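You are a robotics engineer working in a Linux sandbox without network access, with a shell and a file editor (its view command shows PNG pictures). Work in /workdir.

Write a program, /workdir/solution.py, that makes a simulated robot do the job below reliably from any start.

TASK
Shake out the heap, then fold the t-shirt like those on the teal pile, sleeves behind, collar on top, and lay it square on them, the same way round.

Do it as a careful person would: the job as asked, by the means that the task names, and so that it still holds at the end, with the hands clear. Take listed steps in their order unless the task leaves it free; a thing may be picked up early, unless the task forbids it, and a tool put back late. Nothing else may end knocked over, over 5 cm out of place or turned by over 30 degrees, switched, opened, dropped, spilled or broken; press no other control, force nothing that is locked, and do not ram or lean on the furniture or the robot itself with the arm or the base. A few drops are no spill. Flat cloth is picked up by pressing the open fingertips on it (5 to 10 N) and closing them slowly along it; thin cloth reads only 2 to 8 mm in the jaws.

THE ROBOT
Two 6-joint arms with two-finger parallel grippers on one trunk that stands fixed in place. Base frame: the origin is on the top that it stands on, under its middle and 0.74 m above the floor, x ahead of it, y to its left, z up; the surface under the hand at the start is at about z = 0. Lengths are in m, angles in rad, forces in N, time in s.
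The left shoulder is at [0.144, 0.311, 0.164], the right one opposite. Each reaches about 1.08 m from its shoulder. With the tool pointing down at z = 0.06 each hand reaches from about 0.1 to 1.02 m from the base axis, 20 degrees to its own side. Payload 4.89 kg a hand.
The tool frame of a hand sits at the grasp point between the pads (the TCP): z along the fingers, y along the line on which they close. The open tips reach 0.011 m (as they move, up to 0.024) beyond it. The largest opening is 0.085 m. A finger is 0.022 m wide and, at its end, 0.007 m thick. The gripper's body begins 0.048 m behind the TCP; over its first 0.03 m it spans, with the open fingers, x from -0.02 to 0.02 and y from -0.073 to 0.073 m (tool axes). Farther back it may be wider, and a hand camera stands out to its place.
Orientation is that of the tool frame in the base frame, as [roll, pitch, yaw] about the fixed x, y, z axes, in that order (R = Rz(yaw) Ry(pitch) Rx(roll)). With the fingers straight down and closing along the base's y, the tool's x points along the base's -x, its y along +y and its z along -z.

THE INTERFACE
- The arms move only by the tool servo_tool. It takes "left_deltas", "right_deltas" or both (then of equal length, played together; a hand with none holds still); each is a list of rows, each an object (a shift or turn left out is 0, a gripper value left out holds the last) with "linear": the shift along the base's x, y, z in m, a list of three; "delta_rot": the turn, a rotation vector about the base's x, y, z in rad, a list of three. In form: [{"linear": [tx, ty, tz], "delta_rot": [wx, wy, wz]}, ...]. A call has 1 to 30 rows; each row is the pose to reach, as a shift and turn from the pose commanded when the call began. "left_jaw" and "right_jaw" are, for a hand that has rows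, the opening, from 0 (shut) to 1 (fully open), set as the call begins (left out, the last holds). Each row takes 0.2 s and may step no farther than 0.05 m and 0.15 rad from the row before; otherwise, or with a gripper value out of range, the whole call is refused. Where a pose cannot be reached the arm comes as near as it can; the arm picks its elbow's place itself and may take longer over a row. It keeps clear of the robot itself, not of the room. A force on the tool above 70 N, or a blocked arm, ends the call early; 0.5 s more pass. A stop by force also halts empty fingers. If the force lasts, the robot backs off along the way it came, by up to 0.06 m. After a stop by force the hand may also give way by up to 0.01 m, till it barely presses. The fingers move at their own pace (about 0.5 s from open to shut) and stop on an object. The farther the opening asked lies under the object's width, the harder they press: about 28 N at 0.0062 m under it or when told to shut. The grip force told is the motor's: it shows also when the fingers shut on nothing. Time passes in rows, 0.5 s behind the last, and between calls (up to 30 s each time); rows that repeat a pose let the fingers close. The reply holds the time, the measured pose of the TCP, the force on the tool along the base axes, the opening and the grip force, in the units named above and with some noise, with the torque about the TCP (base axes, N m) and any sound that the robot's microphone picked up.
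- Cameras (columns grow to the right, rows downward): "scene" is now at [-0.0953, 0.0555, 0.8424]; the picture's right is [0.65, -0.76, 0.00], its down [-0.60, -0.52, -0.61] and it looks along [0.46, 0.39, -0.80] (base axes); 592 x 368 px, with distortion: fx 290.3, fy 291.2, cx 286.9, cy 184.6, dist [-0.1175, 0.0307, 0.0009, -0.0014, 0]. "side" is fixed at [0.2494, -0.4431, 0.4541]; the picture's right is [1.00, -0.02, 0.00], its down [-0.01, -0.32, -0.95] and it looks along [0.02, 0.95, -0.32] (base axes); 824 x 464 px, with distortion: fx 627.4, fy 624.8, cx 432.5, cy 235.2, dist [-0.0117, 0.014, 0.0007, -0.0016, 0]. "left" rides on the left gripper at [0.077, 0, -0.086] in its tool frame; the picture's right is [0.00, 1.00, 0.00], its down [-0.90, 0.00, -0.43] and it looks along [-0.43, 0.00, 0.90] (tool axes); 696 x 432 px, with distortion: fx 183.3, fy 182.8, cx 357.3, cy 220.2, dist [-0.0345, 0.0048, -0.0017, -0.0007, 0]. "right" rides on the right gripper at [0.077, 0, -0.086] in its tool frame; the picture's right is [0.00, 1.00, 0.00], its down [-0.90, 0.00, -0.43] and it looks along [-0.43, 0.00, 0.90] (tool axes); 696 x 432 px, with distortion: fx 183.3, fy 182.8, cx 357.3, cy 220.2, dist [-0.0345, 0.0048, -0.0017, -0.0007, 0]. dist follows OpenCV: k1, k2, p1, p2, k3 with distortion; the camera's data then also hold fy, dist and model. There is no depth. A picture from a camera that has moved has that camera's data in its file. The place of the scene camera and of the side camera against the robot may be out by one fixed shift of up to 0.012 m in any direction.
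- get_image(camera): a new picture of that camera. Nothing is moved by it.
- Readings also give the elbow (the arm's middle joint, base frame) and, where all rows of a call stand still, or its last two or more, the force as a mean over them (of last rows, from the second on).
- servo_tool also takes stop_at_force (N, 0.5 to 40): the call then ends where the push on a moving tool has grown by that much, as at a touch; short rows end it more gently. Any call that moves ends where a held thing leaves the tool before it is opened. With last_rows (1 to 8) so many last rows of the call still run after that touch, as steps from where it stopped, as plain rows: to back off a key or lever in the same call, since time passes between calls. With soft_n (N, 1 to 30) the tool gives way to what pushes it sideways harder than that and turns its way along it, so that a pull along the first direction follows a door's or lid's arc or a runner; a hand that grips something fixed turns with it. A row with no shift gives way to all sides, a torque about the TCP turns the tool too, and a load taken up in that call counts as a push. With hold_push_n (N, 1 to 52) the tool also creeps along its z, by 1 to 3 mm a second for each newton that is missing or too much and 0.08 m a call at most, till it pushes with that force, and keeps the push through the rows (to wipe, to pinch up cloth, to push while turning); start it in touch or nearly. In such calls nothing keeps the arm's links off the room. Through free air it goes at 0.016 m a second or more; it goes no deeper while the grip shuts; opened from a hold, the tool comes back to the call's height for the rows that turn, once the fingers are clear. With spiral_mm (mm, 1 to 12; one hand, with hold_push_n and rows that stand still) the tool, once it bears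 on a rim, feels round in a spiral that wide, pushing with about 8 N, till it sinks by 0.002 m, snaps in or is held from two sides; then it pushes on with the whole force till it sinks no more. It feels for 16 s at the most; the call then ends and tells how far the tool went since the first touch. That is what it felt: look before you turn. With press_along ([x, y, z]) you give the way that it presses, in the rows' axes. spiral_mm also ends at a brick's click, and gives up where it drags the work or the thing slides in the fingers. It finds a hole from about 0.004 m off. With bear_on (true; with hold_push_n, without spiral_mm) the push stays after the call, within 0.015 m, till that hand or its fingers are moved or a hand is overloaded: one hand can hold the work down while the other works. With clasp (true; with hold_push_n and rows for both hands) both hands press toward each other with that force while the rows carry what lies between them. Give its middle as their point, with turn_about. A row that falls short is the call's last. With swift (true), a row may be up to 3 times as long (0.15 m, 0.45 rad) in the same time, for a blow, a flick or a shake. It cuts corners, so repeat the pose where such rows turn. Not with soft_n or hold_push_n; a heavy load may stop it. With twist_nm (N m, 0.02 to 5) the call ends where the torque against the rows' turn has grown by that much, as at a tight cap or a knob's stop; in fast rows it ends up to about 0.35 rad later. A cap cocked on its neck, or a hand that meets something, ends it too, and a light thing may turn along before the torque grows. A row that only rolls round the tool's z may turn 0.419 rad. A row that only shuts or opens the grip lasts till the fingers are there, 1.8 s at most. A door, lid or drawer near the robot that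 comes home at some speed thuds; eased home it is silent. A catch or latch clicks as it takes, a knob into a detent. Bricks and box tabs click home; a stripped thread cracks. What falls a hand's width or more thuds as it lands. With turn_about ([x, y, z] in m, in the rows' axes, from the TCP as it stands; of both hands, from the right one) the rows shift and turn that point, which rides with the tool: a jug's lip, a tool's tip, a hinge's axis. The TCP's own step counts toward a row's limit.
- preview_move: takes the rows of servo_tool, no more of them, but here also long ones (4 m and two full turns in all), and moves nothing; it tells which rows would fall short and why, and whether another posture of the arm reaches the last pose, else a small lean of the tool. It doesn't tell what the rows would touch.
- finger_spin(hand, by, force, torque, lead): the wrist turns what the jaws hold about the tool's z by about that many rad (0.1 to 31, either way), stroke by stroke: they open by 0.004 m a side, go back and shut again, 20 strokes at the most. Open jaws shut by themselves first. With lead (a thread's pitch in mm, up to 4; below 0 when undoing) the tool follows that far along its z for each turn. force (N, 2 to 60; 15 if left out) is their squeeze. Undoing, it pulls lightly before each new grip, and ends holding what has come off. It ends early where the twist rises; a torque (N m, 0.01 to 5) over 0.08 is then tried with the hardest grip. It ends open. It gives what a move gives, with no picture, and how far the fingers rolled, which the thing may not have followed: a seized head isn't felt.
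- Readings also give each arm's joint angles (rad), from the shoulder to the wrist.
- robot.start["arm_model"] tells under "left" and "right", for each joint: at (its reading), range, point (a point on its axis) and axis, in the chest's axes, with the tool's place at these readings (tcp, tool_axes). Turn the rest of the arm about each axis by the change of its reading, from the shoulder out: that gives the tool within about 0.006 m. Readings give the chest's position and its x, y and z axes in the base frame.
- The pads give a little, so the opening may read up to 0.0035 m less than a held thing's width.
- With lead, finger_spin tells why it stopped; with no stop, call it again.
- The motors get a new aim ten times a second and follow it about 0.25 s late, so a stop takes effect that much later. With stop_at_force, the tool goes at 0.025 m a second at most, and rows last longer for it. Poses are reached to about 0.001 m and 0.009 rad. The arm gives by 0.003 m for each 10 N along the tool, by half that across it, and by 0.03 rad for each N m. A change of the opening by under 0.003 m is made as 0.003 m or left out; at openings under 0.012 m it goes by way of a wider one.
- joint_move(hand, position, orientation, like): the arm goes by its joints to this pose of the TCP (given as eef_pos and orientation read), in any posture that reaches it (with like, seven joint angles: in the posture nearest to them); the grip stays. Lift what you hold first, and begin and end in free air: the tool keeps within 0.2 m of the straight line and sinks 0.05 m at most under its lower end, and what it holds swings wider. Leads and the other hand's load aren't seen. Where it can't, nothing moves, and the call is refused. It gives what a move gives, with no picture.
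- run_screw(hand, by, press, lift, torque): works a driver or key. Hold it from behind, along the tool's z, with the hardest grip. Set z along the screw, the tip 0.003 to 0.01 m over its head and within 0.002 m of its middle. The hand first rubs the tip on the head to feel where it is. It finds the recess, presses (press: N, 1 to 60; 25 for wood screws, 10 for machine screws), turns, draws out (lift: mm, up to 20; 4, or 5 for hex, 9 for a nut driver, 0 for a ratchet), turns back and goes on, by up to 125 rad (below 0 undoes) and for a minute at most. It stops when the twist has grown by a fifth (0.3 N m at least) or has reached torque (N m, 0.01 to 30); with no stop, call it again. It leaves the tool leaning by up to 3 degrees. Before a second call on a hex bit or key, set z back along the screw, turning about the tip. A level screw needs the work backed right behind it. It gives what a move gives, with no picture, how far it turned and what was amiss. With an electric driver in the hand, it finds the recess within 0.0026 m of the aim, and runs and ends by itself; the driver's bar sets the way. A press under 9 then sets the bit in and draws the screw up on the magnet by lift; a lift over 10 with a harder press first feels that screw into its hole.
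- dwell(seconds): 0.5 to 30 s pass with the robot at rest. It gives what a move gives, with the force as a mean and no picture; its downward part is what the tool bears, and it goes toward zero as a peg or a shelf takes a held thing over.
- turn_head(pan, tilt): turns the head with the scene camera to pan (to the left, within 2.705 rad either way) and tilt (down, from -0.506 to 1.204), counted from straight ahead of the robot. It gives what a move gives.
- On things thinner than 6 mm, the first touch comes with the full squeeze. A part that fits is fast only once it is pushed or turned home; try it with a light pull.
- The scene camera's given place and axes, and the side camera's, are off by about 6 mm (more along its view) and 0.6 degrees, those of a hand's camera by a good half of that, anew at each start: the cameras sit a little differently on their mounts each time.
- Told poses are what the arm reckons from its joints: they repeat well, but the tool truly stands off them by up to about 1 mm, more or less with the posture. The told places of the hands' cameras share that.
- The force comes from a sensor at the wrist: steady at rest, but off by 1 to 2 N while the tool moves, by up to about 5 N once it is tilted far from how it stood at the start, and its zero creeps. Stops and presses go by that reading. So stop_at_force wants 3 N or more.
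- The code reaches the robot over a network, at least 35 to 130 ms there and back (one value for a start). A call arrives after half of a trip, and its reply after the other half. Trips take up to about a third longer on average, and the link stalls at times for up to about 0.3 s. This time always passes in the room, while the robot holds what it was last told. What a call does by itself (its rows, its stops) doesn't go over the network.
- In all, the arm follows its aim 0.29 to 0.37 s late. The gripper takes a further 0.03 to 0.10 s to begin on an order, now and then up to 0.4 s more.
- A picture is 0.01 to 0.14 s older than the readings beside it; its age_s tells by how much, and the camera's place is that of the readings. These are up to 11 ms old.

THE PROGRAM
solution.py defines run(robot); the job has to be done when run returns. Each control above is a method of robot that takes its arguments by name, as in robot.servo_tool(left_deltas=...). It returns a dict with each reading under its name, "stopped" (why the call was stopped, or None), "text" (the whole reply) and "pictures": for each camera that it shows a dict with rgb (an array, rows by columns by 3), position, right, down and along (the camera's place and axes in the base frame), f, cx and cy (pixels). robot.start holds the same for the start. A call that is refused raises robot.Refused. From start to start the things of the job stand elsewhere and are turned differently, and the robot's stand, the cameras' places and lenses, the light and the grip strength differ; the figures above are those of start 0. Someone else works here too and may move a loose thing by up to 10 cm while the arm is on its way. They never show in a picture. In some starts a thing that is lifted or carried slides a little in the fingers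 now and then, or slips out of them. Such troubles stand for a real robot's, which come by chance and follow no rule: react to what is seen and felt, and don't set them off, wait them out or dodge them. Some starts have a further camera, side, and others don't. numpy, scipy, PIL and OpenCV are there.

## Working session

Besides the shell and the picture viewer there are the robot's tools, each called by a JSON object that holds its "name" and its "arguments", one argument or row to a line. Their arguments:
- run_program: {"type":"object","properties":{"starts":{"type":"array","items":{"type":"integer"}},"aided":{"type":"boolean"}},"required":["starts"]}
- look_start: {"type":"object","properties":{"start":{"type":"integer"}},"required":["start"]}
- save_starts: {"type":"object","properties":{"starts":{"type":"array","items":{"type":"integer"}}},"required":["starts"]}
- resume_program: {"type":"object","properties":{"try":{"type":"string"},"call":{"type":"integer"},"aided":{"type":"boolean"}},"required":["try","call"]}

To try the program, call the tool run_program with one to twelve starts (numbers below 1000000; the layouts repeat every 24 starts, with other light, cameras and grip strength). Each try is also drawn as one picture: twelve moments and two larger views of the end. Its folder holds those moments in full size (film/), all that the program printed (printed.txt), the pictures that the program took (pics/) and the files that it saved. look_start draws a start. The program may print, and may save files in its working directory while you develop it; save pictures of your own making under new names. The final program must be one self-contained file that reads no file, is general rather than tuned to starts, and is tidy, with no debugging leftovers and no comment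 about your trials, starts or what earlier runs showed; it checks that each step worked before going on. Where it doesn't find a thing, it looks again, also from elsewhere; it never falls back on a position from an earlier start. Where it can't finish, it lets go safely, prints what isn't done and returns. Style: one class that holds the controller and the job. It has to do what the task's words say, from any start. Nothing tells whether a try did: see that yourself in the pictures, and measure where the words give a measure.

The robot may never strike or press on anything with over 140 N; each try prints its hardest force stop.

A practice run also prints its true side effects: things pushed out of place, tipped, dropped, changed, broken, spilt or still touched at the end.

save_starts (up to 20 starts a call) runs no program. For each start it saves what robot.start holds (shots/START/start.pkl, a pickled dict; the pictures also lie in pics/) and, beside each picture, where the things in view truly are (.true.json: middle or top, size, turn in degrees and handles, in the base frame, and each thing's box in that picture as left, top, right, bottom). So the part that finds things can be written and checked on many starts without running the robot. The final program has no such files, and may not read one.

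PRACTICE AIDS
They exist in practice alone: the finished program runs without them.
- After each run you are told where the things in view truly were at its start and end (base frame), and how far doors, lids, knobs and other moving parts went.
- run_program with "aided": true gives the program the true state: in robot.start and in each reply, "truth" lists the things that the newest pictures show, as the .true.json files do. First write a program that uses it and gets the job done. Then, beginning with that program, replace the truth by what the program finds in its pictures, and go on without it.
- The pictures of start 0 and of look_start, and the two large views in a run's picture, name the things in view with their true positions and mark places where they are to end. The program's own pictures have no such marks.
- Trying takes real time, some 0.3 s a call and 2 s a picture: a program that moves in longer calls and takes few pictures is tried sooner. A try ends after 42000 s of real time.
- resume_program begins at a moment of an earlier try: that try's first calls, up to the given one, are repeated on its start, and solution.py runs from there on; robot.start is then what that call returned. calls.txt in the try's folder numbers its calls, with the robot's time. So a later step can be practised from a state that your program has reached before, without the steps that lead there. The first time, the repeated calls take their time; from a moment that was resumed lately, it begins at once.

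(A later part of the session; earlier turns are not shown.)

```bash
cd /workdir; cat src/a_model.py src/b_see.py
```

```text
"""Shakes out a t-shirt, folds it like those on the pile and lays it square on them."""
from contextlib import suppress

import cv2
import numpy as np
from scipy import ndimage
from scipy.spatial.transform import Rotation

HANDS = ("left", "right")
OTHER = {"left": "right", "right": "left"}
SIDE = {"left": 1.0, "right": -1.0}
SHOULDER = np.array([0.06, 0.42, 0.164])    # where the left arm's first two axes meet
TIP = 0.024                                 # from the TCP to the shut fingertips
HOVER = np.array([0, 0, 0.085, 0, 0, 0])    # from a pinch to the pose that it is approached from
CELL = 0.002                                # grid of the plan views
WIDTH = 0.315                               # the shirt's body lying flat
CUFF_SPAN = (0.30, 0.39)                    # between two pinches on its cuffs: surely slack, and about taut
INSET = 0.019                               # from an edge of the cloth to its pinch
TOUCH = -0.002                              # height of the tips' pose where open fingers bear on cloth
FOOTINGS = (((0.06, 0.42), 0.075), ((0.06, -0.42), 0.075), ((0.0, 0.0), 0.06))  # the robot on the table
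BEND = np.array([0.012, 0.005])             # cloth that a side fold takes up at the sleeve and at the hem
DRAG = np.array([0.017, 0.022])             # how far shutting fingers draw the shirt toward them there

# Ways up and down for hanging cloth, as (distance along the way, height).
LIFT_BY_HEM = ((0, TOUCH), (0.05, 0.16), (0.11, 0.33), (0.15, 0.49))
LIFT_BY_FOLD = ((0, TOUCH), (0.035, 0.08), (0.1, 0.16), (0.17, 0.24), (0.18, 0.31))
LAY_BY_CUFFS = ((-0.34, 0.40), (-0.34, 0.40), (-0.34, 0.29), (-0.22, 0.17), (-0.11, 0.105), (0, 0.04))
LAY_BY_HEM = ((-0.47, 0.49), (-0.47, 0.43), (-0.33, 0.27), (-0.235, 0.185), (-0.14, 0.10), (-0.04, 0.03), (0, 0.012))
LAY_BY_FOLD = ((-0.215, 0.27), (-0.21, 0.205), (-0.16, 0.15), (-0.095, 0.09), (-0.04, 0.045), (0, 0.018))

V = {"carry": "one", "roll": 0.15, "arc": 0.6}


class ShirtFolder:
    """A hand's pose is [x, y, z, yaw, lean_x, lean_y]: the place of its fingertips, its turn
    about the vertical, and the direction and angle in which the wrist leans over."""

    def __init__(self, robot):
        self.robot = robot
        self.state = robot.start
        self.table = None
        self.pile = None
        self.paths = None
        self.busy = ()

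    # ---------------------------------------------------------------- geometry

    @staticmethod
    def unit(angle):
        return np.stack([np.cos(angle), np.sin(angle)], -1)

    @staticmethod
    def angle(vector):
        return np.arctan2(vector[..., 1], vector[..., 0])

    @staticmethod
    def wrap(angle):
        return (angle + np.pi) % (2 * np.pi) - np.pi

    def axes(self, heading):
        """Rows: the direction of a heading and the direction to its left."""
        return np.stack([self.unit(heading), self.unit(heading + np.pi / 2)], -2)

    @staticmethod
    def to_segment(points, a, b):
        a, d = np.asarray(a, float), np.subtract(b, a)
        t = np.clip(((points - a) * d).sum(-1) / (d * d).sum(-1), 0, 1)
        return np.linalg.norm(points - a - t[..., None] * d, axis=-1)

    def to_box(self, points, box):
        """Distance in plan from a box (centre, heading, size); negative inside."""
        d = np.abs((points[..., :2] - box["centre"]) @ self.axes(box["heading"]).T) - box["size"] / 2
        return np.linalg.norm(np.maximum(d, 0), axis=-1) + np.minimum(d.max(-1), 0)

    # ---------------------------------------------------------------- model of the robot

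    @staticmethod
    def frame(poses):
        """TCP and tool axes (as columns) of poses."""
        flat = poses.reshape(-1, 6)
        c, s, o = np.cos(flat[:, 3]), np.sin(flat[:, 3]), np.zeros(len(flat))
        upright = np.stack([-c, -s, o, -s, c, o, o, o, o - 1], -1).reshape(-1, 3, 3)
        lean = Rotation.from_rotvec(np.stack([-flat[:, 5], flat[:, 4], o], -1)).as_matrix()
        rot = (lean @ upright).reshape(poses.shape[:-1] + (3, 3))
        return poses[..., :3] - TIP * rot[..., 2], rot

    def pose(self, hand):
        rot = Rotation.from_euler("xyz", self.state[hand + "_orientation"]).as_matrix()
        up = -rot[:, 2]
        lean = up[:2] / np.sinc(np.arccos(min(up[2], 1.0)) / np.pi)
        upright = Rotation.from_rotvec([lean[1], -lean[0], 0]).as_matrix() @ rot
        joints = self.state[hand + "_joint angles"]
        near = SIDE[hand] * (joints[-1] - joints[0])
        yaw = near + self.wrap(self.angle(-upright[:2, 0]) - near)
        return np.r_[self.state[hand + "_eef_pos"] + TIP * rot[:, 2], yaw, lean]

    RADII = np.array([0.062] * 2 + [0.05] * 4 + [0.062] * 3 + [0.042] * 4 + [0.045] * 8
                     + [0.032, 0.032, 0.028, 0.028, 0.025, 0.02, 0.02], "f4")

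    def arm(self, hand, poses):
        """Joint angles, the wrist's distance from the base axis, and spheres that fill the arm:
        0-1 shoulder, 2-5 upper arm, 6-8 elbow, 9-12 forearm, 13-16 wrist, 17-27 hand."""
        mirror = np.array([1, SIDE[hand], 1])
        tcp, rot = self.frame(poses)
        tcp, x, y, z = tcp * mirror, rot[..., 0] * mirror, rot[..., 1] * mirror * SIDE[hand], rot[..., 2] * mirror
        wrist = tcp - 0.242 * z
        radius = np.linalg.norm((wrist - SHOULDER)[..., :2], axis=-1)
        azimuth = self.angle(wrist - SHOULDER) + np.arcsin(np.minimum(0.134 / radius, 1))
        u = np.stack([np.cos(azimuth), np.sin(azimuth), 0 * azimuth], -1)
        v = np.stack([-u[..., 1], u[..., 0], u[..., 2]], -1)
        a = np.cross(z, v)
        a /= np.maximum(np.linalg.norm(a, axis=-1, keepdims=True), 1e-6)
        joint = wrist - 0.1 * a
        out, rise = ((joint - SHOULDER) * u).sum(-1), joint[..., 2] - SHOULDER[2]
        stretch = np.hypot(out, rise)
        q3 = np.arccos(np.clip((stretch ** 2 - 0.425 ** 2 - 0.392 ** 2) / (2 * 0.425 * 0.392), -1, 1))
        q2 = np.arctan2(out, rise) - np.arctan2(0.392 * np.sin(q3), 0.425 + 0.392 * np.cos(q3))
        q5 = np.arccos(np.clip((z * v).sum(-1), -1, 1))
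        near = SIDE[hand] * poses[..., 3] - azimuth
        q6 = near + self.wrap(np.arctan2(-(a * y).sum(-1), -(a * x).sum(-1)) - near)
        upper = 0.425 * (np.sin(q2)[..., None] * u + np.cos(q2)[..., None] * [0, 0, 1])
        elbow, knuckle = SHOULDER + upper, joint + 0.134 * v
        spheres = [SHOULDER - k * v for k in (0.08, 0.145)]
        spheres += [SHOULDER + k * upper - 0.138 * v for k in (0.2, 0.4, 0.6, 0.8)]
        spheres += [elbow - k * v for k in (0.145, 0.08, 0.02)]
        spheres += [elbow + k * (knuckle - elbow) - 0.007 * v for k in (0.2, 0.4, 0.6, 0.8)]
        spheres += [knuckle - k * v for k in (-0.01, 0.06)] + [joint + k * a for k in (-0.015, 0.045)]
        spheres += [tcp - k * z for k in (0.255, 0.2, 0.15, 0.105)]
        spheres += [tcp - 0.07 * z + k * y for k in (-0.035, 0.035)]
        spheres += [tcp - 0.097 * z + 0.078 * x + k * y for k in (-0.012, 0.012)] + [tcp - 0.1 * z - 0.05 * x]
        spheres += [tcp - 0.025 * z + k * y for k in (-0.04, 0.04)]
        joints = {"q1": -azimuth, "q2": q2, "q3": q3, "q5": q5, "q6": q6, "radius": radius, "stretch": stretch}
        return joints, np.stack(spheres, -2) * mirror

    def gap(self, first, a, second, b):
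        """Least gap between the spheres a of one set and the spheres b of another."""
        p, q = first[..., a, :], second[..., b, :]
        square = (p * p).sum(-1)[..., :, None] + (q * q).sum(-1)[..., None, :] - 2 * p @ np.swapaxes(q, -1, -2)
        return (np.sqrt(np.maximum(square, 0)) - self.RADII[a, None] - self.RADII[b]).min((-1, -2))

    def slack(self, hand, poses):
        """How far poses keep from the arm's limits, the robot's body and the room; and the spheres."""
        q, s = self.arm(hand, poses)
        r, part = self.RADII, np.s_
        base = np.array([[0.06, 0.42 * SIDE[hand], 0], [0.06, 0.42 * SIDE[hand], 0.17]])
        limits = [0.2 * (2.9 - abs(q["q1"])), 0.2 * (q["q2"] + 1.55), 0.2 * (2.76 - q["q3"]),
                  0.1 * (1.3 - abs(q["q5"] - np.pi / 2)), 0.2 * (3.0 - abs(q["q6"])),
                  q["radius"] - 0.16, 0.812 - q["stretch"],
                  (self.to_segment(s[..., 13:, :], *base) - r[13:]).min(-1) - 0.105,
                  self.gap(s, part[17:], s, part[:2]) - 0.025, self.gap(s, part[17:], s, part[2:6]) - 0.07,
                  self.gap(s, part[13:17], s, part[:6]) - 0.034,
                  (self.to_segment(s, [0.008, 0, 0], [-0.17, 0, 0.83]) - r).min(-1) - 0.035,
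                  (self.to_segment(s[..., 13:, :], [-0.03, 0, 0.06], [0.03, 0, 0.06]) - r[13:]).min(-1) - 0.045,
                  (s[..., 9:26, 2] - r[9:26]).min(-1) + 0.003]
        hanging = s[..., :9, :] - poses[..., None, :3]
        hanging[..., 2] = np.maximum(hanging[..., 2], 0)
        limits.append((np.linalg.norm(hanging, axis=-1) - r[:9]).min(-1) - 0.03)
        if self.table:
            for normal, offset, wall in self.table:
                beyond = s[..., :2] @ normal + r - offset
                room = -0.015 - beyond if wall else np.maximum(0.18 - beyond, s[..., 2] - r - 0.33)
                limits.append(room[..., 6:].min(-1))
        if self.pile:
            over = s[..., 13:26, 2] - self.pile["top"]
            beside = np.maximum(self.to_box(s[..., 13:26, :], self.pile), 0)
            limits.append((np.hypot(beside, np.maximum(over, 0)) - r[13:26]).min(-1) - 0.005)
            limits.append(np.maximum(self.to_box(poses, self.pile) - 0.04, 5 * (poses[..., 2] - self.pile["top"]) + 0.04))
        return np.min(limits, 0), s

    def apart(self, first, second):
        """The same for the two arms against each other."""
        return np.min([self.gap(first, np.s_[:21], second, np.s_[:]) - 0.034, self.gap(first, np.s_[21:], second, np.s_[:21]) - 0.034,
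                       2 * self.gap(first, np.s_[21:], second, np.s_[21:]) - 0.016], 0)

    @staticmethod
    def strain(slack):
        """Cost of a slack: small in the last 2.5 cm, steep beyond the limit."""
        return 0.5 * np.clip(1 - slack / 0.025, 0, 1) ** 2 + np.where(slack < 0, 3 - 400 * slack, 0)

    # ---------------------------------------------------------------- pictures

    @staticmethod
    def project(picture, points):
        """Pixel of each point, and whether it lies in the picture."""
        d = points - picture["position"]
        depth = d @ picture["along"]
        x, y = (d @ picture[k] / np.maximum(depth, 1e-3) for k in ("right", "down"))
        k1, k2, p1, p2, k3 = picture.get("dist", np.zeros(5))
        r2 = x * x + y * y
        radial = 1 + r2 * (k1 + r2 * (k2 + r2 * k3))
        u = picture["f"] * (x * radial + 2 * p1 * x * y + p2 * (r2 + 2 * x * x)) + picture["cx"]
        v = picture.get("fy", picture["f"]) * (y * radial + p1 * (r2 + 2 * y * y) + 2 * p2 * x * y) + picture["cy"]
        rows, columns = picture["rgb"].shape[:2]
        inside = (depth > 0.01) & (r2 < 6) & (u > 1) & (u < columns - 2) & (v > 1) & (v < rows - 2)
        return np.where(inside, u, -1).astype("f4"), np.where(inside, v, -1).astype("f4"), inside

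    def hidden(self, eye, points, spheres, radii):
        """Whether a sphere stands between the eye (..., 3) and each of the points (n, 3)."""
        rays = points - eye[..., None, :]
        rays /= np.linalg.norm(rays, axis=-1, keepdims=True)
        centres = spheres - eye[..., None, :]
        tangent = np.sqrt(np.maximum((centres ** 2).sum(-1) - radii ** 2, 1e-6))
        return (rays @ np.swapaxes(centres, -1, -2) > tangent[..., None, :]).any(-1)

    def screens(self, hand, poses, own_camera):
        """Spheres and radii of an arm as far as it can block a view."""
        spheres, radii = self.arm(hand, poses)[1], self.RADII + 0.012
        radii[2:6] += 0.008
        tcp, rot = self.frame(poses)
        fingers = [tcp + z * rot[..., 2] + y * rot[..., 1] for z in (-0.02, -0.005, 0.008) for y in (-0.048, 0.048)]
        base = [tcp * 0 + [0.06, 0.42 * SIDE[hand], z] for z in (0.02, 0.1, 0.17)]
        keep = np.r_[:23] if own_camera else np.r_[:28]
        if own_camera:
            radii[19:23] = 0.04, 0.04, 0.028, 0.028
        return (np.concatenate([spheres[..., keep, :], np.stack(fingers + base, -2)], -2),
                np.r_[radii[keep], [0.016] * 6, [0.08] * 3])

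    def picture(self, camera):
        picture = dict(self.robot.get_image(camera=camera)["pictures"][camera])
        for key in ("position", "right", "down", "along"):
            picture[key] = np.asarray(picture[key], float)
        parts = [self.screens(hand, self.pose(hand), hand == camera) for hand in HANDS]
        pole = np.linspace([0.03, 0, 0.03], [-0.09, 0, 0.45], 9)
        picture["screens"] = (np.concatenate([parts[0][0], parts[1][0], pole]),
                              np.r_[parts[0][1], parts[1][1], [0.05] * 9])
        return picture

    def plan_view(self, picture, centre, reach, z=0.004, cell=CELL):
        """The picture redrawn on a level grid: its points, their colours, and which are in sight."""
        steps = np.arange(-reach, reach, cell)
        grid = np.stack(np.meshgrid(centre[0] + steps, centre[1] + steps, indexing="ij"), -1)
        points = np.concatenate([grid, np.full(grid.shape[:2] + (1,), z)], -1)
        u, v, inside = self.project(picture, points)
        colours = cv2.remap(picture["rgb"].astype("f4"), u, v, cv2.INTER_LINEAR)
        coarse = points[::3, ::3]
        blocked = self.hidden(picture["position"], coarse.reshape(-1, 3), *picture["screens"])
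        blocked = np.kron(blocked.reshape(coarse.shape[:2]), np.ones((3, 3), bool))[:len(steps), :len(steps)]
        return grid, colours, inside & ~blocked

    @staticmethod
    def balanced(colours, seen):
        """Colours divided by that of the bare table, which is the commonest pale one."""
        sample = colours[seen]
        pale = sample[(np.ptp(sample, axis=1) < 0.3 * sample.max(1)) & (sample[:, 0] > 0.6 * sample[:, 0].mean())]
        return colours / np.maximum(np.median(pale, 0), 1) if len(pale) else colours / 128

    def teal(self, colours, seen):
        red, green, blue = np.moveaxis(cv2.GaussianBlur(self.balanced(colours, seen), (0, 0), 0.7), -1, 0)
        sure = seen & (green - red > 0.16 * (green + red) + 0.02) & (blue < 1.17 * green)
        if not sure.any():
            return sure
        fringe = seen & ndimage.binary_dilation(sure, iterations=2)
        return sure | (fringe & (green - red > 0.5 * np.median((green - red)[sure])))

    def find_table(self, pictures):
        """The table's four sides as (outward normal, offset, whether a wall stands on it)."""
        places, slopes, tints = [], [], []
        for picture in pictures:
            grid, colours, seen = self.plan_view(picture, (0.3, 0), 1.2, 0, 0.005)
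            logs = cv2.GaussianBlur(np.log(self.balanced(colours, seen) + 0.06), (0, 0), 1.0)
            near_cloth = ndimage.binary_dilation(self.teal(colours, seen), iterations=9)
            seen = ndimage.binary_erosion(seen, iterations=5) & ~near_cloth
            slope = np.stack(np.gradient(logs, axis=(0, 1)), -1)
            places.append(grid[seen])
            slopes.append((slope / (np.linalg.norm(slope, axis=(-1, -2), keepdims=True) + 0.01))[seen])
            tints.append((logs[..., 0] - logs[..., 2])[seen])
        places, slopes, tints = (np.concatenate(x) for x in (places, slopes, tints))

        def edges(heading, keep):
            """Strength of long straight edges square to a heading, by offset in 5 mm steps."""
            bins = np.round(places[keep] @ self.unit(heading) / 0.005).astype(int) + 400
            across = slopes[keep] @ self.unit(heading)
            mean = np.array([np.bincount(bins, across[:, k], 800) for k in range(3)])
            mean /= np.bincount(bins, minlength=800) + 40
            return np.linalg.norm(mean - ndimage.median_filter(mean, (1, 15)), axis=0)

        def squareness(heading):
            return sum((edges(heading + k * np.pi / 2, np.s_[::3]) ** 2).sum() for k in (0, 1))

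        def abreast(k):
            return np.all([places @ normals[k - j] < max(offsets[k - j], 0.2) for j in (1, 3)], 0)

        heading = max(np.radians(np.arange(0, 90, 1.5)), key=squareness)
        heading = max(heading + np.radians(np.arange(-1, 1.1, 0.25)), key=squareness)
        normals = [self.unit(heading + k * np.pi / 2) for k in range(4)]
        offsets = np.full(4, 0.5)
        for k in list(range(4)) * 2:
            strength = edges(heading + k * np.pi / 2, abreast(k))[410:]
            peaks = (strength > max(0.2, 0.45 * strength.max())) & (strength == ndimage.maximum_filter(strength, 5))
            offsets[k] = 0.05 + 0.005 * peaks.argmax() if peaks.any() else 1.0
        sides = []
        for k in range(4):
            beyond = abreast(k) & (abs(places @ normals[k] - offsets[k] - 0.14) < 0.11)
            open_side = beyond.sum() > 200 and np.mean(tints[beyond] > 0.2) > 0.35
            sides.append((normals[k], offsets[k], not open_side))
        return sides

    def on_table(self, points):
        """How far points lie inside the table's edges."""
        return np.min([offset - points[..., :2] @ normal for normal, offset, _ in self.table], 0)

    def blobs(self, grid, mask, least):
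        """The patches of a mask that cover at least that area, largest first."""
        labels, count = ndimage.label(mask)
        areas = np.bincount(labels.ravel())[1:] * (grid[1, 0, 0] - grid[0, 0, 0]) ** 2
        return [labels == k + 1 for k in np.argsort(-areas) if areas[k] >= least]

    @staticmethod
    def hull(mask):
        corners = cv2.convexHull(cv2.findNonZero(mask.astype("u1")))
        return cv2.fillConvexPoly(np.zeros(mask.shape, "u1"), corners, 1) > 0

    def box_round(self, points, heading=None):
        """The least box round points, its heading the one nearest to the given one."""
        found = np.radians(cv2.minAreaRect((points * 1000).astype("f4"))[2])
        if heading is not None:
            found = heading + self.wrap(4 * (found - heading)) / 4
        local = points @ self.axes(found).T
        low, high = local.min(0), local.max(0)
        return {"centre": (low + high) / 2 @ self.axes(found), "heading": found, "size": high - low + CELL}

    def find_things(self, pictures):
        """Rough places of the pile, which is square and shows its print, and of the heap."""
        votes, looks = 0, 0
        for picture in pictures:
            grid, colours, seen = self.plan_view(picture, (0.3, 0), 1.1, 0.03, 0.005)
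            votes, looks = votes + self.teal(colours, seen), looks + seen
        cloth = ndimage.binary_closing((votes > 0.45 * looks) & (self.on_table(grid) > -0.02))
        found = []
        for blob in self.blobs(grid, cloth, 0.003):
            filled = ndimage.binary_fill_holes(blob)
            box = self.box_round(grid[filled])
            likeness = filled.sum() * 0.005 ** 2 / box["size"].prod() + 2 * (1 - blob.sum() / filled.sum())
            found.append((likeness - 4 * abs(box["size"] - 0.21).max(), box["centre"]))
        found.sort(key=lambda item: -item[0])
        return [centre for _, centre in found]

    def measure_pile(self, picture, centre, top):
        """The pile as a box that heads toward its collar, which lies away from the print."""
        grid, colours, seen = self.plan_view(picture, centre, 0.26, top - 0.005)
        cloth = ndimage.binary_opening(self.teal(colours, seen), iterations=2)
        blobs = self.blobs(grid, cloth, 0.015)
        if not blobs:
            return None
        blob = min(blobs, key=lambda b: np.linalg.norm(grid[b].mean(0) - centre))
        whole = self.hull(blob)
        box = self.box_round(grid[whole])
        printed = ndimage.binary_erosion(whole, iterations=8) & seen & ~cloth
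        if printed.sum() < 100 or box["size"].max() > 0.3 or (ndimage.binary_dilation(whole) & ~seen).sum() > 400:
            return None
        away = box["centre"] - grid[printed].mean(0)
        return dict(self.box_round(grid[whole], self.angle(away)), top=top)

    def height_of(self, first, second, centre):
        """The height at which two pictures of a patterned top agree best."""
        def likeness(z):
            (_, a, seen_a), (_, b, seen_b) = (self.plan_view(p, centre, 0.07, z) for p in (first, second))
            both = seen_a & seen_b
            return np.corrcoef(a[both][:, 0], b[both][:, 0])[0, 1] if both.sum() > 500 else -1
        return max(np.arange(0.01, 0.13, 0.002), key=likeness)

    def outline(self, picture, centre, reach, z=0.004):
        """The shirt in a picture: its points, how deep each lies within it, and how much print shows."""
        grid, colours, seen = self.plan_view(picture, centre, reach, z)
        seen &= self.on_table(grid) > -0.05
        cloth = self.teal(colours, seen)
        if self.pile:
            eye = picture["position"]
            for level in np.linspace(0, self.pile["top"], 4):
                cloth &= self.to_box(eye[:2] + (grid - eye[:2]) * (eye[2] - level) / (eye[2] - z), self.pile) > 0.008
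        blobs = self.blobs(grid, ndimage.binary_opening(cloth), 0.01)
        if not blobs:
            return None
        whole = ndimage.binary_fill_holes(blobs[0])
        bridged = cv2.morphologyEx(whole.astype("u1"), cv2.MORPH_CLOSE, cv2.getStructuringElement(cv2.MORPH_ELLIPSE, (13, 13)))
        printed = ndimage.binary_fill_holes(bridged) & seen & ~cloth
        seen[[0, -1]], seen[:, [0, -1]] = False, False
        return {"points": grid[whole], "depth": ndimage.distance_transform_edt(whole)[whole] * CELL - CELL / 2,
                "print": printed.sum() * CELL ** 2, "cut": (ndimage.binary_dilation(whole) & ~seen).sum() * CELL}

    def outermost(self, shape, heading, inset=INSET):
        """The point farthest toward a heading that lies that far within the outline."""
        inner = shape["points"][shape["depth"] >= inset - CELL / 4]
        reach = inner @ self.unit(heading)
        return inner[reach > reach.max() - 0.0015].mean(0)

    def find_cuffs(self, shape):
        """The two right-angled corners that lie farthest apart, each as its pinch and outward heading."""
        points, rim = shape["points"][shape["depth"] < 0.03], shape["points"][shape["depth"] < CELL]
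        distance = np.linalg.norm(rim[:, None] - points, axis=-1)
        small, large = ((distance < r).sum(1) * CELL ** 2 / (np.pi * r * r) for r in (0.013, 0.026))
        blunt = np.maximum(large - 0.31, 0) + np.maximum(large - small + 0.02, 0)
        score = np.linalg.norm(rim[:, None] - rim, axis=-1) - 0.12 * (blunt[:, None] + blunt)
        cuffs = []
        for k in np.unravel_index(score.argmax(), score.shape):
            heading = self.angle(rim[k] - points[distance[k] < 0.026].mean(0))
            cuffs.append((rim[k] - 0.024 * self.unit(heading), heading))
        return cuffs

    def find_hem(self, shape, expected):
        """The end of an outline that is most like the lower body: its heading, and how like, up to 1."""
        def likeness(heading):
            local = shape["points"] @ self.axes(heading).T
            band = local[local[:, 0] > np.percentile(local[:, 0], 99) - 0.14, 1]
            inside = abs(band - np.median(band)) < WIDTH / 2
            return inside.sum() / (0.143 * WIDTH / CELL ** 2 + (~inside).sum())
        heading = max(np.arange(-np.pi, np.pi, 0.04), key=lambda h: likeness(h) + 0.04 * np.cos(h - expected))
        return heading, likeness(heading)

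    def centre_line(self, shape, heading):
        """The flat shirt's middle, heading and length, from its side edges and the points of its collar."""
        for _ in range(2):
            local = shape["points"] @ self.axes(heading).T
            stations = np.percentile(local[:, 0], 99) - np.arange(0.05, 0.17, 0.02)
            edges = np.array([np.percentile(local[abs(local[:, 0] - s) < 0.005, 1], (0, 100)) for s in stations])
            lower = np.array([stations.mean(), np.median(edges.mean(1))]) @ self.axes(heading)
            heading += np.polyfit(stations, edges.mean(1), 1)[0]
        local = (shape["points"] - lower) @ self.axes(heading).T
        tips = [local[np.where(abs(local[:, 1] - sign * 0.05) < 0.04, 0.2 * sign * local[:, 1] - local[:, 0], -1).argmax()]
                for sign in (1, -1)]
        neck = lower + np.mean(tips, 0) @ self.axes(heading)
        length = np.percentile(local[:, 0], 99.5) - np.mean(tips, 0)[0]
        heading = self.angle(lower - neck)
        return neck + length / 2 * self.unit(heading), heading, length

    def find_shoulders(self, shape, strip):
        """The pinches on the side edges of the folded strip, just below its shoulders."""
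        axes = self.axes(strip["heading"])
        local = (shape["points"] - strip["centre"]) @ axes.T
        level = local[abs(local[:, 0] - local[:, 0].min() - 0.05) < 0.008, 1]
        sides = np.array([level.max() - INSET, level.min() + INSET])
        along = max(local[abs(local[:, 1] - side) < 0.003, 0].min() for side in sides) + 0.02
        return strip["centre"] + np.c_[[along, along], sides] @ axes

    def fold_edge(self, shape, middle, heading, stations):
        """How far the left edge of a shape lies from a centre line, at stations along that line."""
        local = (shape["points"] - middle) @ self.axes(heading).T
        along = np.linspace(local[:, 0].min() + 0.08, local[:, 0].max() - 0.06, 12)
        edge = [local[abs(local[:, 0] - s) < 0.005, 1].max() for s in along]
        return np.polyval(np.polyfit(along, edge, 1), stations)

    def measure_packet(self, shape, heading):
        """The middle of the halved shirt's fold, the heading from there to its collar, its length and its width."""
        for _ in range(2):
            local = shape["points"] @ self.axes(heading).T
            near = local[abs(local[:, 0] - local[:, 0].min() - 0.05) < 0.02, 1]
            across = np.linspace(near.min() + 0.025, near.max() - 0.025, 9)
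            slope, offset = np.polyfit(across, [local[abs(local[:, 1] - s) < 0.004, 0].min() for s in across], 1)
            fold = np.array([offset + slope * across[4], across[4]]) @ self.axes(heading)
            heading -= slope
        return fold, heading, ((shape["points"] - fold) @ self.unit(heading)).max(), np.ptp(near)
```

```bash
cd /workdir; cat src/c_move.py src/d_plan.py
```

```text
    # ---------------------------------------------------------------- moving

    def call(self, name, **arguments):
        reply = getattr(self.robot, name)(**arguments)
        if "left_eef_pos" in reply:
            self.state = reply
        return reply

    def fill(self, paths, step, turn):
        """Rows from where the hands are through their waypoints, in step with each other."""
        paths = {hand: np.vstack([self.pose(hand), path]) for hand, path in paths.items()}
        moves = np.diff(list(paths.values()), axis=1)
        counts = np.maximum(np.linalg.norm(moves[..., :3], axis=-1) / step, np.linalg.norm(moves[..., 3:], axis=-1) / turn)
        counts = np.maximum(np.ceil(counts.max(0)), 1).astype(int)
        return {hand: np.vstack([np.linspace(a, b, n + 1)[1:] for a, b, n in zip(path, path[1:], counts)])
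                for hand, path in paths.items()}

    def play(self, paths, jaws=None, step=0.046, turn=0.14, **options):
        """Moves the hands through their waypoints together and checks that they arrived."""
        rows = self.fill(paths, step, turn)
        count = max(map(len, rows.values()))
        for part in np.array_split(np.arange(count), -(-count // 30)):
            arguments = {hand + "_jaw": jaw for hand, jaw in (jaws or {}).items()}
            for hand in rows:
                (tcp, rot), (tcps, rots) = self.frame(self.pose(hand)), self.frame(rows[hand][part])
                turns = Rotation.from_matrix(rots @ rot.T).as_rotvec()
                arguments[hand + "_deltas"] = [{"linear": shift.tolist(), "delta_rot": w.tolist()}
                                               for shift, w in zip(tcps - tcp, turns)]
            stopped = self.call("servo_tool", **arguments, **options)["stopped"]
            if stopped:
                raise RuntimeError("a move was stopped: " + stopped)
            for hand in rows:
                error = self.pose(hand) - rows[hand][part[-1]]
                if np.linalg.norm(error[:3]) > 0.015 or np.linalg.norm(error[3:]) > 0.1:
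                    raise RuntimeError(f"the {hand} hand fell short of its goal")

    @staticmethod
    def duration(a, b):
        return np.maximum(np.linalg.norm((b - a)[..., :3], axis=-1) / 0.45, np.linalg.norm((b - a)[..., 3:], axis=-1) / 1.5)

    def way_round(self, goals, seed):
        """Waypoints that take both hands to their goals with room to spare, bettered in turn at random."""
        random = np.random.default_rng(seed)
        share = np.arange(1, 30) / 30
        spare = np.minimum(0.15 * np.minimum(share, 1 - share) - 0.008, 0.012)

        def rate(hand, vias):
            way = np.concatenate([np.linspace(vias[:, k], vias[:, k + 1], 11, axis=1)[:, 1:] for k in range(3)], 1)
            slack, spheres = self.slack(hand, way[:, :-1])
            return slack + 0.003, spheres

        best = {hand: np.linspace(self.pose(hand), goals[hand], 4) for hand in HANDS}
        rated = {hand: [x[0] for x in rate(hand, best[hand][None])] for hand in HANDS}
        for attempt, hand in enumerate(HANDS * 12):
            room = self.apart(rated["left"][1], rated["right"][1]) - spare
            if min(room.min(), rated["left"][0].min(), rated["right"][0].min()) > 0:
                break
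            vias = best[hand] + np.zeros((120, 1, 1))
            vias[1::3, 1:3] = best[hand][np.sort(random.integers(0, 4, (40, 2)))]
            spread = np.linspace(0, 1.4 - 0.04 * attempt, 120)[:, None, None] * [0.1, 0.15, 0.1, 0.2, 0.25, 0.25]
            vias[:, 1:3] += spread * (0.7 * random.normal(size=(120, 1, 6)) + 0.6 * random.normal(size=(120, 2, 6)))
            vias[1:, 1:3, 2] = np.maximum(vias[1:, 1:3, 2], 0.11)
            slack, spheres = rate(hand, vias)
            cost = (self.strain(slack) + self.strain(self.apart(spheres, rated[OTHER[hand]][1]) - spare)).sum(1)
            k = (cost + 3 * self.duration(vias[:, :-1], vias[:, 1:]).sum(1)).argmin()
            best[hand], rated[hand] = vias[k], (slack[k], spheres[k])
        return {hand: via[1:] for hand, via in best.items()}

    def travel(self, goals, jaws=None):
        """Takes the empty hands to their goals; if they are held up, they try another way."""
        before = {hand: self.pose(hand) for hand in HANDS}
        for attempt in range(3):
            try:
                return self.play(self.way_round({**before, **goals}, attempt), jaws, step=0.09, turn=0.28, swift=True)
            except RuntimeError:
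                if attempt == 2:
                    raise

    def ring(self, radii, count):
        """The origin and points on circles round it."""
        return np.vstack([[0, 0]] + [r * self.unit(np.arange(count) * 2 * np.pi / count) for r in radii])

    def lens(self, hand):
        """A hand's camera in the axes of its tool."""
        picture, start = self.robot.start["pictures"][hand], self.robot.start
        rot = Rotation.from_euler("xyz", start[hand + "_orientation"]).as_matrix()
        axes = {key: np.asarray(picture[key]) @ rot for key in ("right", "down", "along")}
        return dict(picture, position=(np.asarray(picture["position"]) - start[hand + "_eef_pos"]) @ rot, **axes)

    def look(self, centre, points, height, central=0.3):
        """Brings a hand camera over a place, with the points in plain sight; gives the hand."""
        points = np.c_[points, np.zeros(len(points))]
        best = (np.inf, None, None)
        for hand in HANDS:
            lens, other = self.lens(hand), OTHER[hand]
            views = np.array([[*(centre + shift), z, yaw, *lean] for shift in self.ring((0.06, 0.13), 6)
                              for z in (height, height + 0.08) for yaw in np.arange(-4, 4.1, 0.5)
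                              for lean in self.ring((0.35,), 6)])
            eyes = views[:, :3].copy()
            rots = self.frame(views)[1]
            views[:, :3] += rots @ ([0, 0, TIP] - lens["position"])
            slack, spheres = self.slack(hand, views)
            inside = self.project(lens, (points - self.frame(views)[0][:, None]) @ rots)[2]
            cost = (self.strain(slack) + 30 * (~inside).mean(1) + 0.25 * self.duration(self.pose(hand), views)
                    + central * (((eyes[:, :2] - centre) / 0.06) ** 2).sum(1) + 3 * (eyes[:, 2] - height))
            keep = np.argsort(cost)[:700]
            cost[keep] += 30 * self.hidden(eyes[keep], points, *self.screens(hand, views[keep], True)).mean(1)
            keep = keep[np.argsort(cost[keep])[:15]]
            now = self.pose(other)
            rests = np.array([now] + [[x, SIDE[other] * y, z, yaw, 0, 0] for x in (0.05, 0.2, 0.35, 0.5)
                                      for y in (0.0, 0.2, 0.35, 0.5, 0.65, 0.8) for z in (0.17, 0.4)
                                      for yaw in (now[3], np.clip(now[3], -1.5, 1.5))])
            rest_slack, rest_spheres = self.slack(other, rests)
            screens, radii = self.screens(other, rests, False)
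            total = (cost[keep, None] + self.strain(rest_slack) + 0.25 * self.duration(now, rests)
                     + self.strain(self.apart(spheres[keep, None], rest_spheres[None]) - 0.02)
                     + 30 * self.hidden(eyes[keep, None], points, screens[None], radii).mean(-1))
            i, j = np.unravel_index(total.argmin(), total.shape)
            if total[i, j] < best[0]:
                best = (total[i, j], hand, {hand: views[keep[i]], other: rests[j]})
        self.travel(best[2], {best[1]: 1.0})
        return best[1]

    def holding(self, hand):
        return 0.001 < self.state[hand + "_grip_width"] < 0.025

    def pinch(self, poses, inward):
        """Presses the open fingertips on the cloth and shuts them by steps; a miss is tried farther in."""
        for _ in range(3):
            down = {hand: [pose + [0, 0, 0.02, 0, 0, 0], pose] for hand, pose in poses.items()}
            self.play(self.ease(down) if len(down) == 2 else down)
            for jaw in (0.5, 0.33, 0.17):
                self.call("servo_tool", hold_push_n=7.0, press_along=[0, 0, -1],
                          **{hand + "_deltas": [{}] for hand in poses}, **{hand + "_jaw": jaw for hand in poses})
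            self.call("servo_tool", **{hand + "_deltas": [{}] for hand in poses}, **{hand + "_jaw": 0.0 for hand in poses})
            poses = {hand: pose + np.r_[0.006 * inward[hand], 0, 0, 0, 0]
                     for hand, pose in poses.items() if not self.holding(hand)}
            if not poses:
                return
            self.play({hand: [pose + [0, 0, 0.04, 0, 0, 0]] * 3 for hand, pose in poses.items()}, dict.fromkeys(poses, 0.7))
        raise RuntimeError("the fingers did not catch the cloth")

    def carry(self, first, last):
        """Plays a stretch of the planned paths with cloth in the hands."""
        self.play(self.ease({hand: path[first:last] for hand, path in self.paths.items()}))
        if not all(map(self.holding, self.busy)):
            raise RuntimeError("the cloth slipped out of the fingers")

    def draw_taut(self, slack):
        """Moves the hands apart by steps, from that waypoint toward the next, until the cloth pulls."""
        line = self.unit(self.angle(self.paths["left"][slack] - self.paths["right"][slack]))

        def tension():
            return np.subtract(self.state["right_ft_force"], self.state["left_ft_force"])[:2] @ line / 2
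        zero = tension()
        for share in np.arange(0.2, 1.5, 0.2):
            poses = {hand: path[slack] + min(share, 1) * (path[slack + 1] - path[slack]) for hand, path in self.paths.items()}
            for hand, path in self.paths.items():
                poses[hand][:2] = path[slack, :2] + share * (path[slack + 1, :2] - path[slack, :2])
            self.play({hand: [pose] for hand, pose in poses.items()})
            if tension() - zero > 1.5:
                break
        for hand, path in self.paths.items():
            path[slack + 1:, :2] += poses[hand][:2] - path[slack + 1, :2]

    def release(self, jaw=0.3):
        """Opens the fingers and leaves by the last two waypoints."""
        paths, self.paths = self.paths, None
        self.play({hand: paths[hand][[-3, -3, -2, -1]] for hand in self.busy}, dict.fromkeys(self.busy, jaw))

    def let_go(self):
        """Takes what the hands still hold to the nearer end of their paths, opens them and lifts them."""
        paths, self.paths = self.paths, None
        with suppress(RuntimeError, self.robot.Refused):
            if paths and any(self.holding(hand) for hand in HANDS):
                here = sum(np.linalg.norm((path - self.pose(hand))[1:-2, :3], axis=1) for hand, path in paths.items()).argmin() + 1
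                rest = np.s_[here:0:-1] if 2 * here < len(paths["left"]) - 1 else np.s_[here:-2]
                self.play(self.ease({hand: path[rest] + [0, 0, 0.015, 0, 0, 0] for hand, path in paths.items()}))
        with suppress(RuntimeError, self.robot.Refused):
            self.play({hand: [self.pose(hand)] * 3 + [self.pose(hand) + HOVER] for hand in HANDS}, dict.fromkeys(HANDS, 0.5))

    # ---------------------------------------------------------------- planning two-handed strokes

    def stroke(self, hand, tips, grips, turn=0.0, toward=0.0, tilt=0.0, roll=0.06, slide=None):
        """The ways in which a hand can pinch at the first of the tips and let go at the last.

        A grip is (heading from the pinch to the cloth's edge, cost): the fingers close along it, the
        outer one lower by roll. On the way the hand turns by turn, and should lean by tilt toward
        a heading that turns with it. A way begins above the pinch and ends drawn back, or slid
        along, and lifted."""
        turn, tilt = (np.broadcast_to(x, len(tips)) for x in (turn, tilt))
        azimuth = self.angle(tips[0, :2] - SHOULDER[:2] * [1, SIDE[hand]]) + 0.3 * SIDE[hand]
        ways, costs, axes = [], [], []
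        for outward, cost in grips:
            for yaw in outward + np.pi * np.arange(-4.5, 5):
                if abs(yaw + turn[[0, -1]] - azimuth).max() < 3.5:
                    lean = tilt[:, None] * self.unit(toward + turn) + roll * self.unit(outward + turn)
                    ways.append(np.c_[tips, yaw + turn, lean])
                    costs.append(cost + 0.03 * abs(yaw - azimuth))
                    axes.append(self.axes(outward))
        ways, axes = np.array(ways), np.array(axes)
        leans = self.ring((0.2, 0.42, 0.68, 0.95), 8)
        poses = np.repeat(ways[:, :, None], len(leans), 2)
        poses[..., 4:] += leans
        at_pinch = np.array([(roll + more, pitch) for pitch in np.linspace(-0.625, 0.625, 11) for more in (-0.08, 0, 0.1)])
        poses[:, 0, :, 4:] = at_pinch @ axes
        poses[:, 0, :, 2] += 0.011 * abs(at_pinch[:, 1]) + 0.03 * np.maximum(abs(at_pinch[:, 0]) - 0.06, 0)
        offsets = poses[..., 4:] - ways[:, :, None, 4:]
        cost = np.r_[2.0, [0.3] * (len(tips) - 2), 2.5][:, None] * (offsets ** 2).sum(-1)
        cost[:, 0] += np.array(costs)[:, None] + 40 * (at_pinch[:, 0] - roll) ** 2
        back = poses[:, -1:].copy()
        back[..., :3] += -0.04 * self.frame(back)[1][..., 2] if slide is None else slide
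        ends = [0, *range(len(tips)), -1, -1]
        return self.choices(hand, np.concatenate([poses[:, :1] + HOVER, poses, back, back + HOVER], 1), offsets[:, ends],
                            np.pad(cost, ((0, 0), (1, 2), (0, 0))), np.r_[20, [1.5] * (len(tips) - 1), 40, 3])

    def resting(self, hand, count):
        """The same for a hand that keeps out of the way for that many waypoints."""
        poses = np.array([[x, y * SIDE[hand], z, 0, 0, 0] for x, y, z in ((0.42, 0.45, 0.4), (0.3, 0.7, 0.4))])
        poses = np.repeat(poses[:, None, None], count, 1)
        return self.choices(hand, poses, poses[..., 4:], np.zeros(poses.shape[:-1]), 0)

    def choices(self, hand, poses, offsets, cost, stiffness):
        """Poses by way, waypoint and lean, with what each costs and what each change of lean costs."""
        slack, spheres = self.slack(hand, poses)
        square = ((offsets[:, 1:, :, None] - offsets[:, :-1, None]) ** 2).sum(-1)
        change = square * np.reshape(stiffness, (-1, 1, 1)) + 30 * np.maximum(square - 0.3, 0)
        return {"poses": poses, "spheres": spheres.astype("f4"), "cost": cost + self.strain(slack), "change": change}

    def ease(self, paths):
        """Fills paths in by short steps, leaning the hands a little more where that keeps them clear."""
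        strokes = {}
        for hand, rows in self.fill(paths, 0.045, 0.1).items():
            leans = self.ring((0.05, 0.11, 0.19, 0.3) if hand in self.busy else (), 8)
            offsets = np.zeros((1, len(rows), 1, 1)) + leans
            cost = np.r_[100, [2] * (len(rows) - 2), 100][:, None] * (offsets ** 2).sum(-1)
            strokes[hand] = self.choices(hand, rows[:, None] + np.pad(offsets, [(0, 0)] * 3 + [(4, 0)]), offsets, cost, 60)
        return self.solve(strokes)[1]

    @staticmethod
    def cheapest(stroke):
        """What each way of a stroke costs at least, leaving the other arm out of account."""
        total = stroke["cost"][:, 0]
        for k in range(1, stroke["cost"].shape[1]):
            total = (total[:, None] + stroke["change"][:, k - 1]).min(-1) + stroke["cost"][:, k]
        return total.min(-1)

    def solve(self, strokes):
        """The best pair of paths for the strokes of both hands, and its cost."""
        left, right = strokes["left"], strokes["right"]
        bounds, best = self.cheapest(left)[:, None] + self.cheapest(right), (np.inf, None)
        for i, j in zip(*np.unravel_index(np.argsort(bounds, None)[:5], bounds.shape)):
            if bounds[i, j] > best[0] - 0.2 or (best[1] and bounds[i, j] > 40):
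                break
            cost = (left["cost"][i, :, :, None] + right["cost"][j, :, None]
                    + self.strain(self.apart(left["spheres"][i, :, :, None], right["spheres"][j, :, None])))
            for k in range(1, len(cost)):
                moved = (cost[k - 1] + left["change"][i, k - 1, :, :, None]).min(1)
                cost[k] += (moved[:, None] + right["change"][j, k - 1]).min(2)
            if cost[-1].min() < best[0]:
                run = [np.unravel_index(cost[-1].argmin(), cost[-1].shape)]
                for k in range(len(cost) - 2, -1, -1):
                    total = cost[k] + left["change"][i, k, run[0][0], :, None] + right["change"][j, k, run[0][1]]
                    run.insert(0, np.unravel_index(total.argmin(), total.shape))
                points, run = np.arange(len(cost)), np.array(run)
                best = (cost[-1].min(), {"left": left["poses"][i, points, run[:, 0]], "right": right["poses"][j, points, run[:, 1]]})
        return best

    def either_way(self, points, plan):
        """The better plan of the two ways in which the hands can share two points."""
        line = (points[0] - points[1]) / np.linalg.norm(points[0] - points[1])
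        shares = [share for share, sign in (((0, 1), 1), ((1, 0), -1)) if sign * line[1] > -0.55]
        return min((plan(dict(zip(HANDS, share))) for share in shares), key=lambda found: found[0])

    def route(self, points, body, lift, end, heading, half, lay):
        """Lifts two points toward the body of the cloth, carries them and lays them at an end.

        Gives for each point its tips and its side of the heading, and the turn, and the cost
        of the hanging cloth coming near the robot."""
        line = points[0] - points[1]
        side = np.sign(line @ self.unit(heading[0] + np.pi / 2))
        turn = self.wrap(heading[1] - self.angle(side * line) + np.pi / 2)
        up = np.array([[*(points.mean(0) + s * body), z, 0, np.linalg.norm(line) / 2] for s, z in lift])
        down = np.array([[*(end + s * self.unit(heading[1])), z, turn, 0] for s, z in lay])
        down[:, 4] = half
        count = int(np.ceil(np.linalg.norm((down[0] - up[-1]) / [0.14, 0.14, 0.14, 0.5, 0.1])))
        way = np.vstack([up, np.linspace(up[-1], down[0], max(count, 2) + 1)[1:-1], down])
        across = way[:, 4:] * self.unit(self.angle(line) + way[:, 3])
        tips = [np.c_[way[:, :2] + sign * across, way[:, 2]] for sign in (1, -1)]
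        curtain = way[None, :, :2] + np.linspace(-1.2, 1.2, 7)[:, None, None] * across
        near = np.min([np.linalg.norm(curtain - at, axis=-1) - r for at, r in FOOTINGS], (0, 1))
        return tips, way[:, 3], 20 * np.maximum(0.03 - near, 0).sum()

    def plan_cuffs(self, cuffs, end, heading, side):
        """Takes the cuffs, spreads them and lays the shirt with its hem trailing; side is the left hand's."""
        points = np.array([point for point, _ in cuffs])
        spans = np.repeat(CUFF_SPAN, (1, len(LAY_BY_CUFFS) - 1))

        def plan(share):
            line = points[share["left"]] - points[share["right"]]
            tips, turn, cost = self.route(points, np.zeros(2), [(0, 0.002), (0, 0.15), (0, 0.3)], end,
                                          (self.angle(side * line) - np.pi / 2, heading), spans / 2, LAY_BY_CUFFS)
            found = self.solve({hand: self.stroke(hand, tips[k], [(cuffs[k][1] + a, 0.15 * abs(a)) for a in (-0.8, 0, 0.8, 1.57)], turn)
                                for hand, k in share.items()})
            return found[0] + cost + 0.5 * turn[-1] ** 2, found[1]
        return self.either_way(points, plan)

    def plan_hem(self, points, outward, place):
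        """Takes the hem's corners and lays the shirt on its other face at a place (middle, heading of its hem)."""
        centre, heading = place

        def plan(share):
            tips, turn, cost = self.route(points, -self.unit(outward), LIFT_BY_HEM, centre + 0.19 * self.unit(heading),
                                          (outward + np.pi, heading), np.linalg.norm(points[0] - points[1]) / 2 + 0.002, LAY_BY_HEM)
            unroll = np.r_[0.045 * self.unit(heading), -0.004]
            found = self.solve({hand: self.stroke(hand, tips[k], [(outward, 0)], turn, slide=unroll) for hand, k in share.items()})
            return found[0] + cost + 0.5 * turn[-1] ** 2, found[1]
        return self.either_way(points, plan)

    def plan_side(self, points, middle, heading, sign, line):
        """Folds a side over the back by its sleeve and its hem, along a line that far from the middle at each."""
        normal = heading + sign * np.pi / 2
        out = self.unit(normal)
        beyond = np.maximum((points - middle) @ out - line, 0.01)
        sweep = np.linspace(0, np.pi, 7)
        grips = [[(normal + a, 1.2 * abs(a)) for a in (-0.6, 0, 0.6)], [(normal, 0), (normal - sign * 0.6, 1.2)]]

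        def plan(share):
            strokes = {}
            for hand, k in share.items():
                inward = beyond[k] - (beyond[k] - BEND[k] * sweep / np.pi) * np.cos(sweep)
                tips = np.c_[points[k] - inward[:, None] * out, 0.003 + 0.75 * beyond[k] * np.sin(sweep) + 0.012 * sweep / np.pi]
                tips[0, 2] = TOUCH
                strokes[hand] = self.stroke(hand, tips, grips[k], 0.0, normal, -0.6 * sweep / np.pi)
            return self.solve(strokes)
        return self.either_way(points, plan)

    def plan_halve(self, points, heading, travel):
        """Takes the strip by its shoulders and turns them over toward the hem."""
        sweep = np.linspace(0, np.pi, 9)
        way = np.c_[travel / 2 * (1 - np.cos(sweep))[:, None] * self.unit(heading),
                    TOUCH + V["arc"] * travel / 2 * np.sin(sweep) + 0.022 * sweep / np.pi]
        return self.either_way(points, lambda share: self.solve({
            hand: self.stroke(hand, np.r_[points[k], 0] + way, [(self.angle(points[k] - points[1 - k]), 0)], 0.0,
                              heading, -0.4 + 1.2 * sweep / np.pi, 0.15) for hand, k in share.items()}))

    def plan_stack(self, fold, heading, width):
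        """Takes the packet by its fold and lays it on the pile, its collar landing first."""
        pile, across = self.pile, V["carry"] == "across"
        half = width / 2 - INSET if across else 0.06
        points = fold + np.array([[INSET, half], [INSET, -half]]) @ self.axes(heading)
        end = pile["centre"] - (pile["size"][0] / 2 - INSET - (0 if across else 0.012)) * self.unit(pile["heading"])
        tips, turn, cost = self.route(points, self.unit(heading), LIFT_BY_FOLD, end, (heading + np.pi, pile["heading"] + np.pi),
                                      half + 0.002 * across, np.add(LAY_BY_FOLD, [0, pile["top"]]))

        def plan(share):
            return self.solve({hand: self.stroke(hand, tips[k], [(self.angle(points[k] - points[1 - k]) if across else heading + np.pi, 0)],
                                                 turn, roll=V["roll"]) for hand, k in share.items()})

        def single(hand):
            way = self.stroke(hand, np.mean(tips, 0), [(heading + np.pi, 0)], turn, roll=V["roll"])
            return self.solve({hand: way, OTHER[hand]: self.resting(OTHER[hand], len(turn) + 3)})
        total, paths = min(map(single, HANDS), key=lambda found: found[0]) if V["carry"] == "one" else self.either_way(points, plan)
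        return total + cost + 0.1 * turn[-1] ** 2, paths

    # ---------------------------------------------------------------- choosing places on the table

    @staticmethod
    def rim(corners):
        """Points along a line through corners and along its mirror image."""
        half = np.linspace(corners[:-1], corners[1:], 3, endpoint=False).reshape(-1, 2)
        return np.vstack([half, corners[-1:], half * [1, -1], np.multiply(corners[-1:], [1, -1])])

    def crowding(self, points, margin):
        """How far points (..., n, 2) are from having a free margin of table round them."""
        free = np.min([np.linalg.norm(points - at, axis=-1) - r for at, r in FOOTINGS]
                      + [self.to_box(points, self.pile), self.on_table(points)], 0)
        return np.maximum(margin - free, 0)

    def awkward(self, pairs):
        """A rough cost for the two hands to be at pairs of points (..., n, 2, 2)."""
        reach = np.linalg.norm(pairs[..., None, :] - SHOULDER[:2] * [[1, 1], [1, -1]], axis=-1)
        cost = (np.maximum(0.33 - reach, 0) / 0.1) ** 2 + (np.maximum(reach - 0.8, 0) / 0.12) ** 2
        line = pairs[..., 0, :] - pairs[..., 1, :]
        slant = line[..., 1] / np.linalg.norm(line, axis=-1)
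        straight = cost[..., 0, 0] + cost[..., 1, 1] + 6 * np.maximum(-slant, 0)
        return np.minimum(straight, cost[..., 0, 1] + cost[..., 1, 0] + 6 * np.maximum(slant, 0)).sum(-1)

    def best_place(self, rough, exact, good):
        """The best of all places (x, y, heading): sifted by a rough cost, decided by the exact one.

        The search goes on while a place with a good exact cost could still win."""
        places = np.stack(np.meshgrid(np.arange(0.1, 0.8, 0.02), np.arange(-0.7, 0.7, 0.02),
                                      np.arange(-np.pi, np.pi, np.pi / 24)), -1).reshape(-1, 3)
        places = places[self.crowding(places[:, :2], 0.1) == 0]
        costs = np.concatenate([rough(part[:, None, :2], part[:, 2]) for part in np.array_split(places, 20)])
        found = []
        while len(found) < 6 or (len(found) < 24 and costs.min() + good < min(found)[0]):
            k = costs.argmin()
            cost = exact(places[k, :2], places[k, 2])
            found.append((costs[k] + cost, len(found), places[k].copy()))
            offset = np.c_[places[:, :2] - places[k, :2], 0.2 * self.wrap(places[:, 2] - places[k, 2])]
            costs[np.linalg.norm(offset, axis=1) < (0.055 if cost < 2.5 * good else 0.08)] += 100
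        place = min(found)[2]
        self.costs = sorted(found)
        return place[:2], place[2]

    def folding_place(self):
        """Where to lay the shirt out so that it lies clear and every fold is within reach."""
        both = np.array([[1, 1], [1, -1]])
        body = self.rim([(0.21, 0), (0.21, 0.16), (0.03, 0.16), (-0.16, 0.16), (-0.22, 0.05), (-0.22, 0)])
        sleeves = self.rim([(-0.04, 0.22), (-0.11, 0.26), (-0.16, 0.16)])
        hem, cuff, shoulder = (np.array(point) * both for point in ((0.205, 0.155), (-0.11, 0.255), (-0.17, 0.066)))
        pairs = np.array([hem, hem * [-1.4, 1], [cuff[0], hem[0]], [cuff[1], hem[1]], shoulder, shoulder * [-1.25, 1]])

        def rough(centres, headings):
            axes = self.axes(headings)
            return (200 * self.crowding(centres + body @ axes, 0.035).max(-1) + 100 * self.crowding(centres + sleeves @ axes, 0.035).max(-1)
                    + 0.5 * self.awkward(centres[:, None] + pairs @ axes[:, None]) + 0.3 * self.wrap(headings - self.pile["heading"]) ** 2)

        def exact(centre, heading):
            hems, cuffs, shoulders = (centre + points @ self.axes(heading) for points in (hem, cuff, shoulder))
            parts = [self.plan_hem(hems - 0.33 * self.unit(heading), heading + np.pi, (centre, heading)),
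                     *(self.plan_side(np.array([cuffs[k], hems[k]]), centre, heading, 1 - 2 * k, 0.1) for k in (0, 1)),
                     self.plan_halve(shoulders, heading, 0.38), self.plan_stack(centre + 0.03 * self.unit(heading), heading, 0.19)]
            self.parts.append((centre, heading, [round(float(p[0]), 1) for p in parts]))
            return sum(cost for cost, _ in parts)
        self.parts = []
        return self.best_place(rough, exact, 7)

    def spreading_place(self, cuffs, place):
        """Where to lay the shirt by its cuffs so that its hem can be taken: the plan and the place."""
        both = np.array([[1, 1], [1, -1]])
        body = self.rim([(-0.17, 0), (-0.17, 0.16), (0, 0.16)])
        top = self.rim([(0.06, 0.2), (0.14, 0.22), (0.14, 0)])
        hem = np.array([-0.14, 0.14]) * both
        pairs = np.array([hem, np.array([0.15, 0.21]) * both, np.array([-0.19, 0.21]) * both])
        side = np.sign(np.cos(place[1]))

        def rough(centres, headings):
            axes = self.axes(headings)
            return (300 * self.crowding(centres + body @ axes, 0.04).max(-1) + 40 * self.crowding(centres + top @ axes, 0.02).max(-1)
                    + 0.5 * self.awkward(centres[:, None] + pairs @ axes[:, None]) + 1.5 * self.wrap(headings - place[1]) ** 2
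                    + 8 * ((centres[:, 0] - place[0]) ** 2).sum(-1))

        def plan(centre, heading):
            return self.plan_cuffs(cuffs, centre + 0.15 * self.unit(heading), heading, side)

        def exact(centre, heading):
            parts = [plan(centre, heading), self.plan_hem(centre + hem @ self.axes(heading), heading + np.pi, place)]
            self.parts.append((centre, heading, [round(float(p[0]), 1) for p in parts]))
            return sum(cost for cost, _ in parts)
        self.parts = []
        centre, heading = self.best_place(rough, exact, 4)
        return plan(centre, heading), (centre, heading)
```

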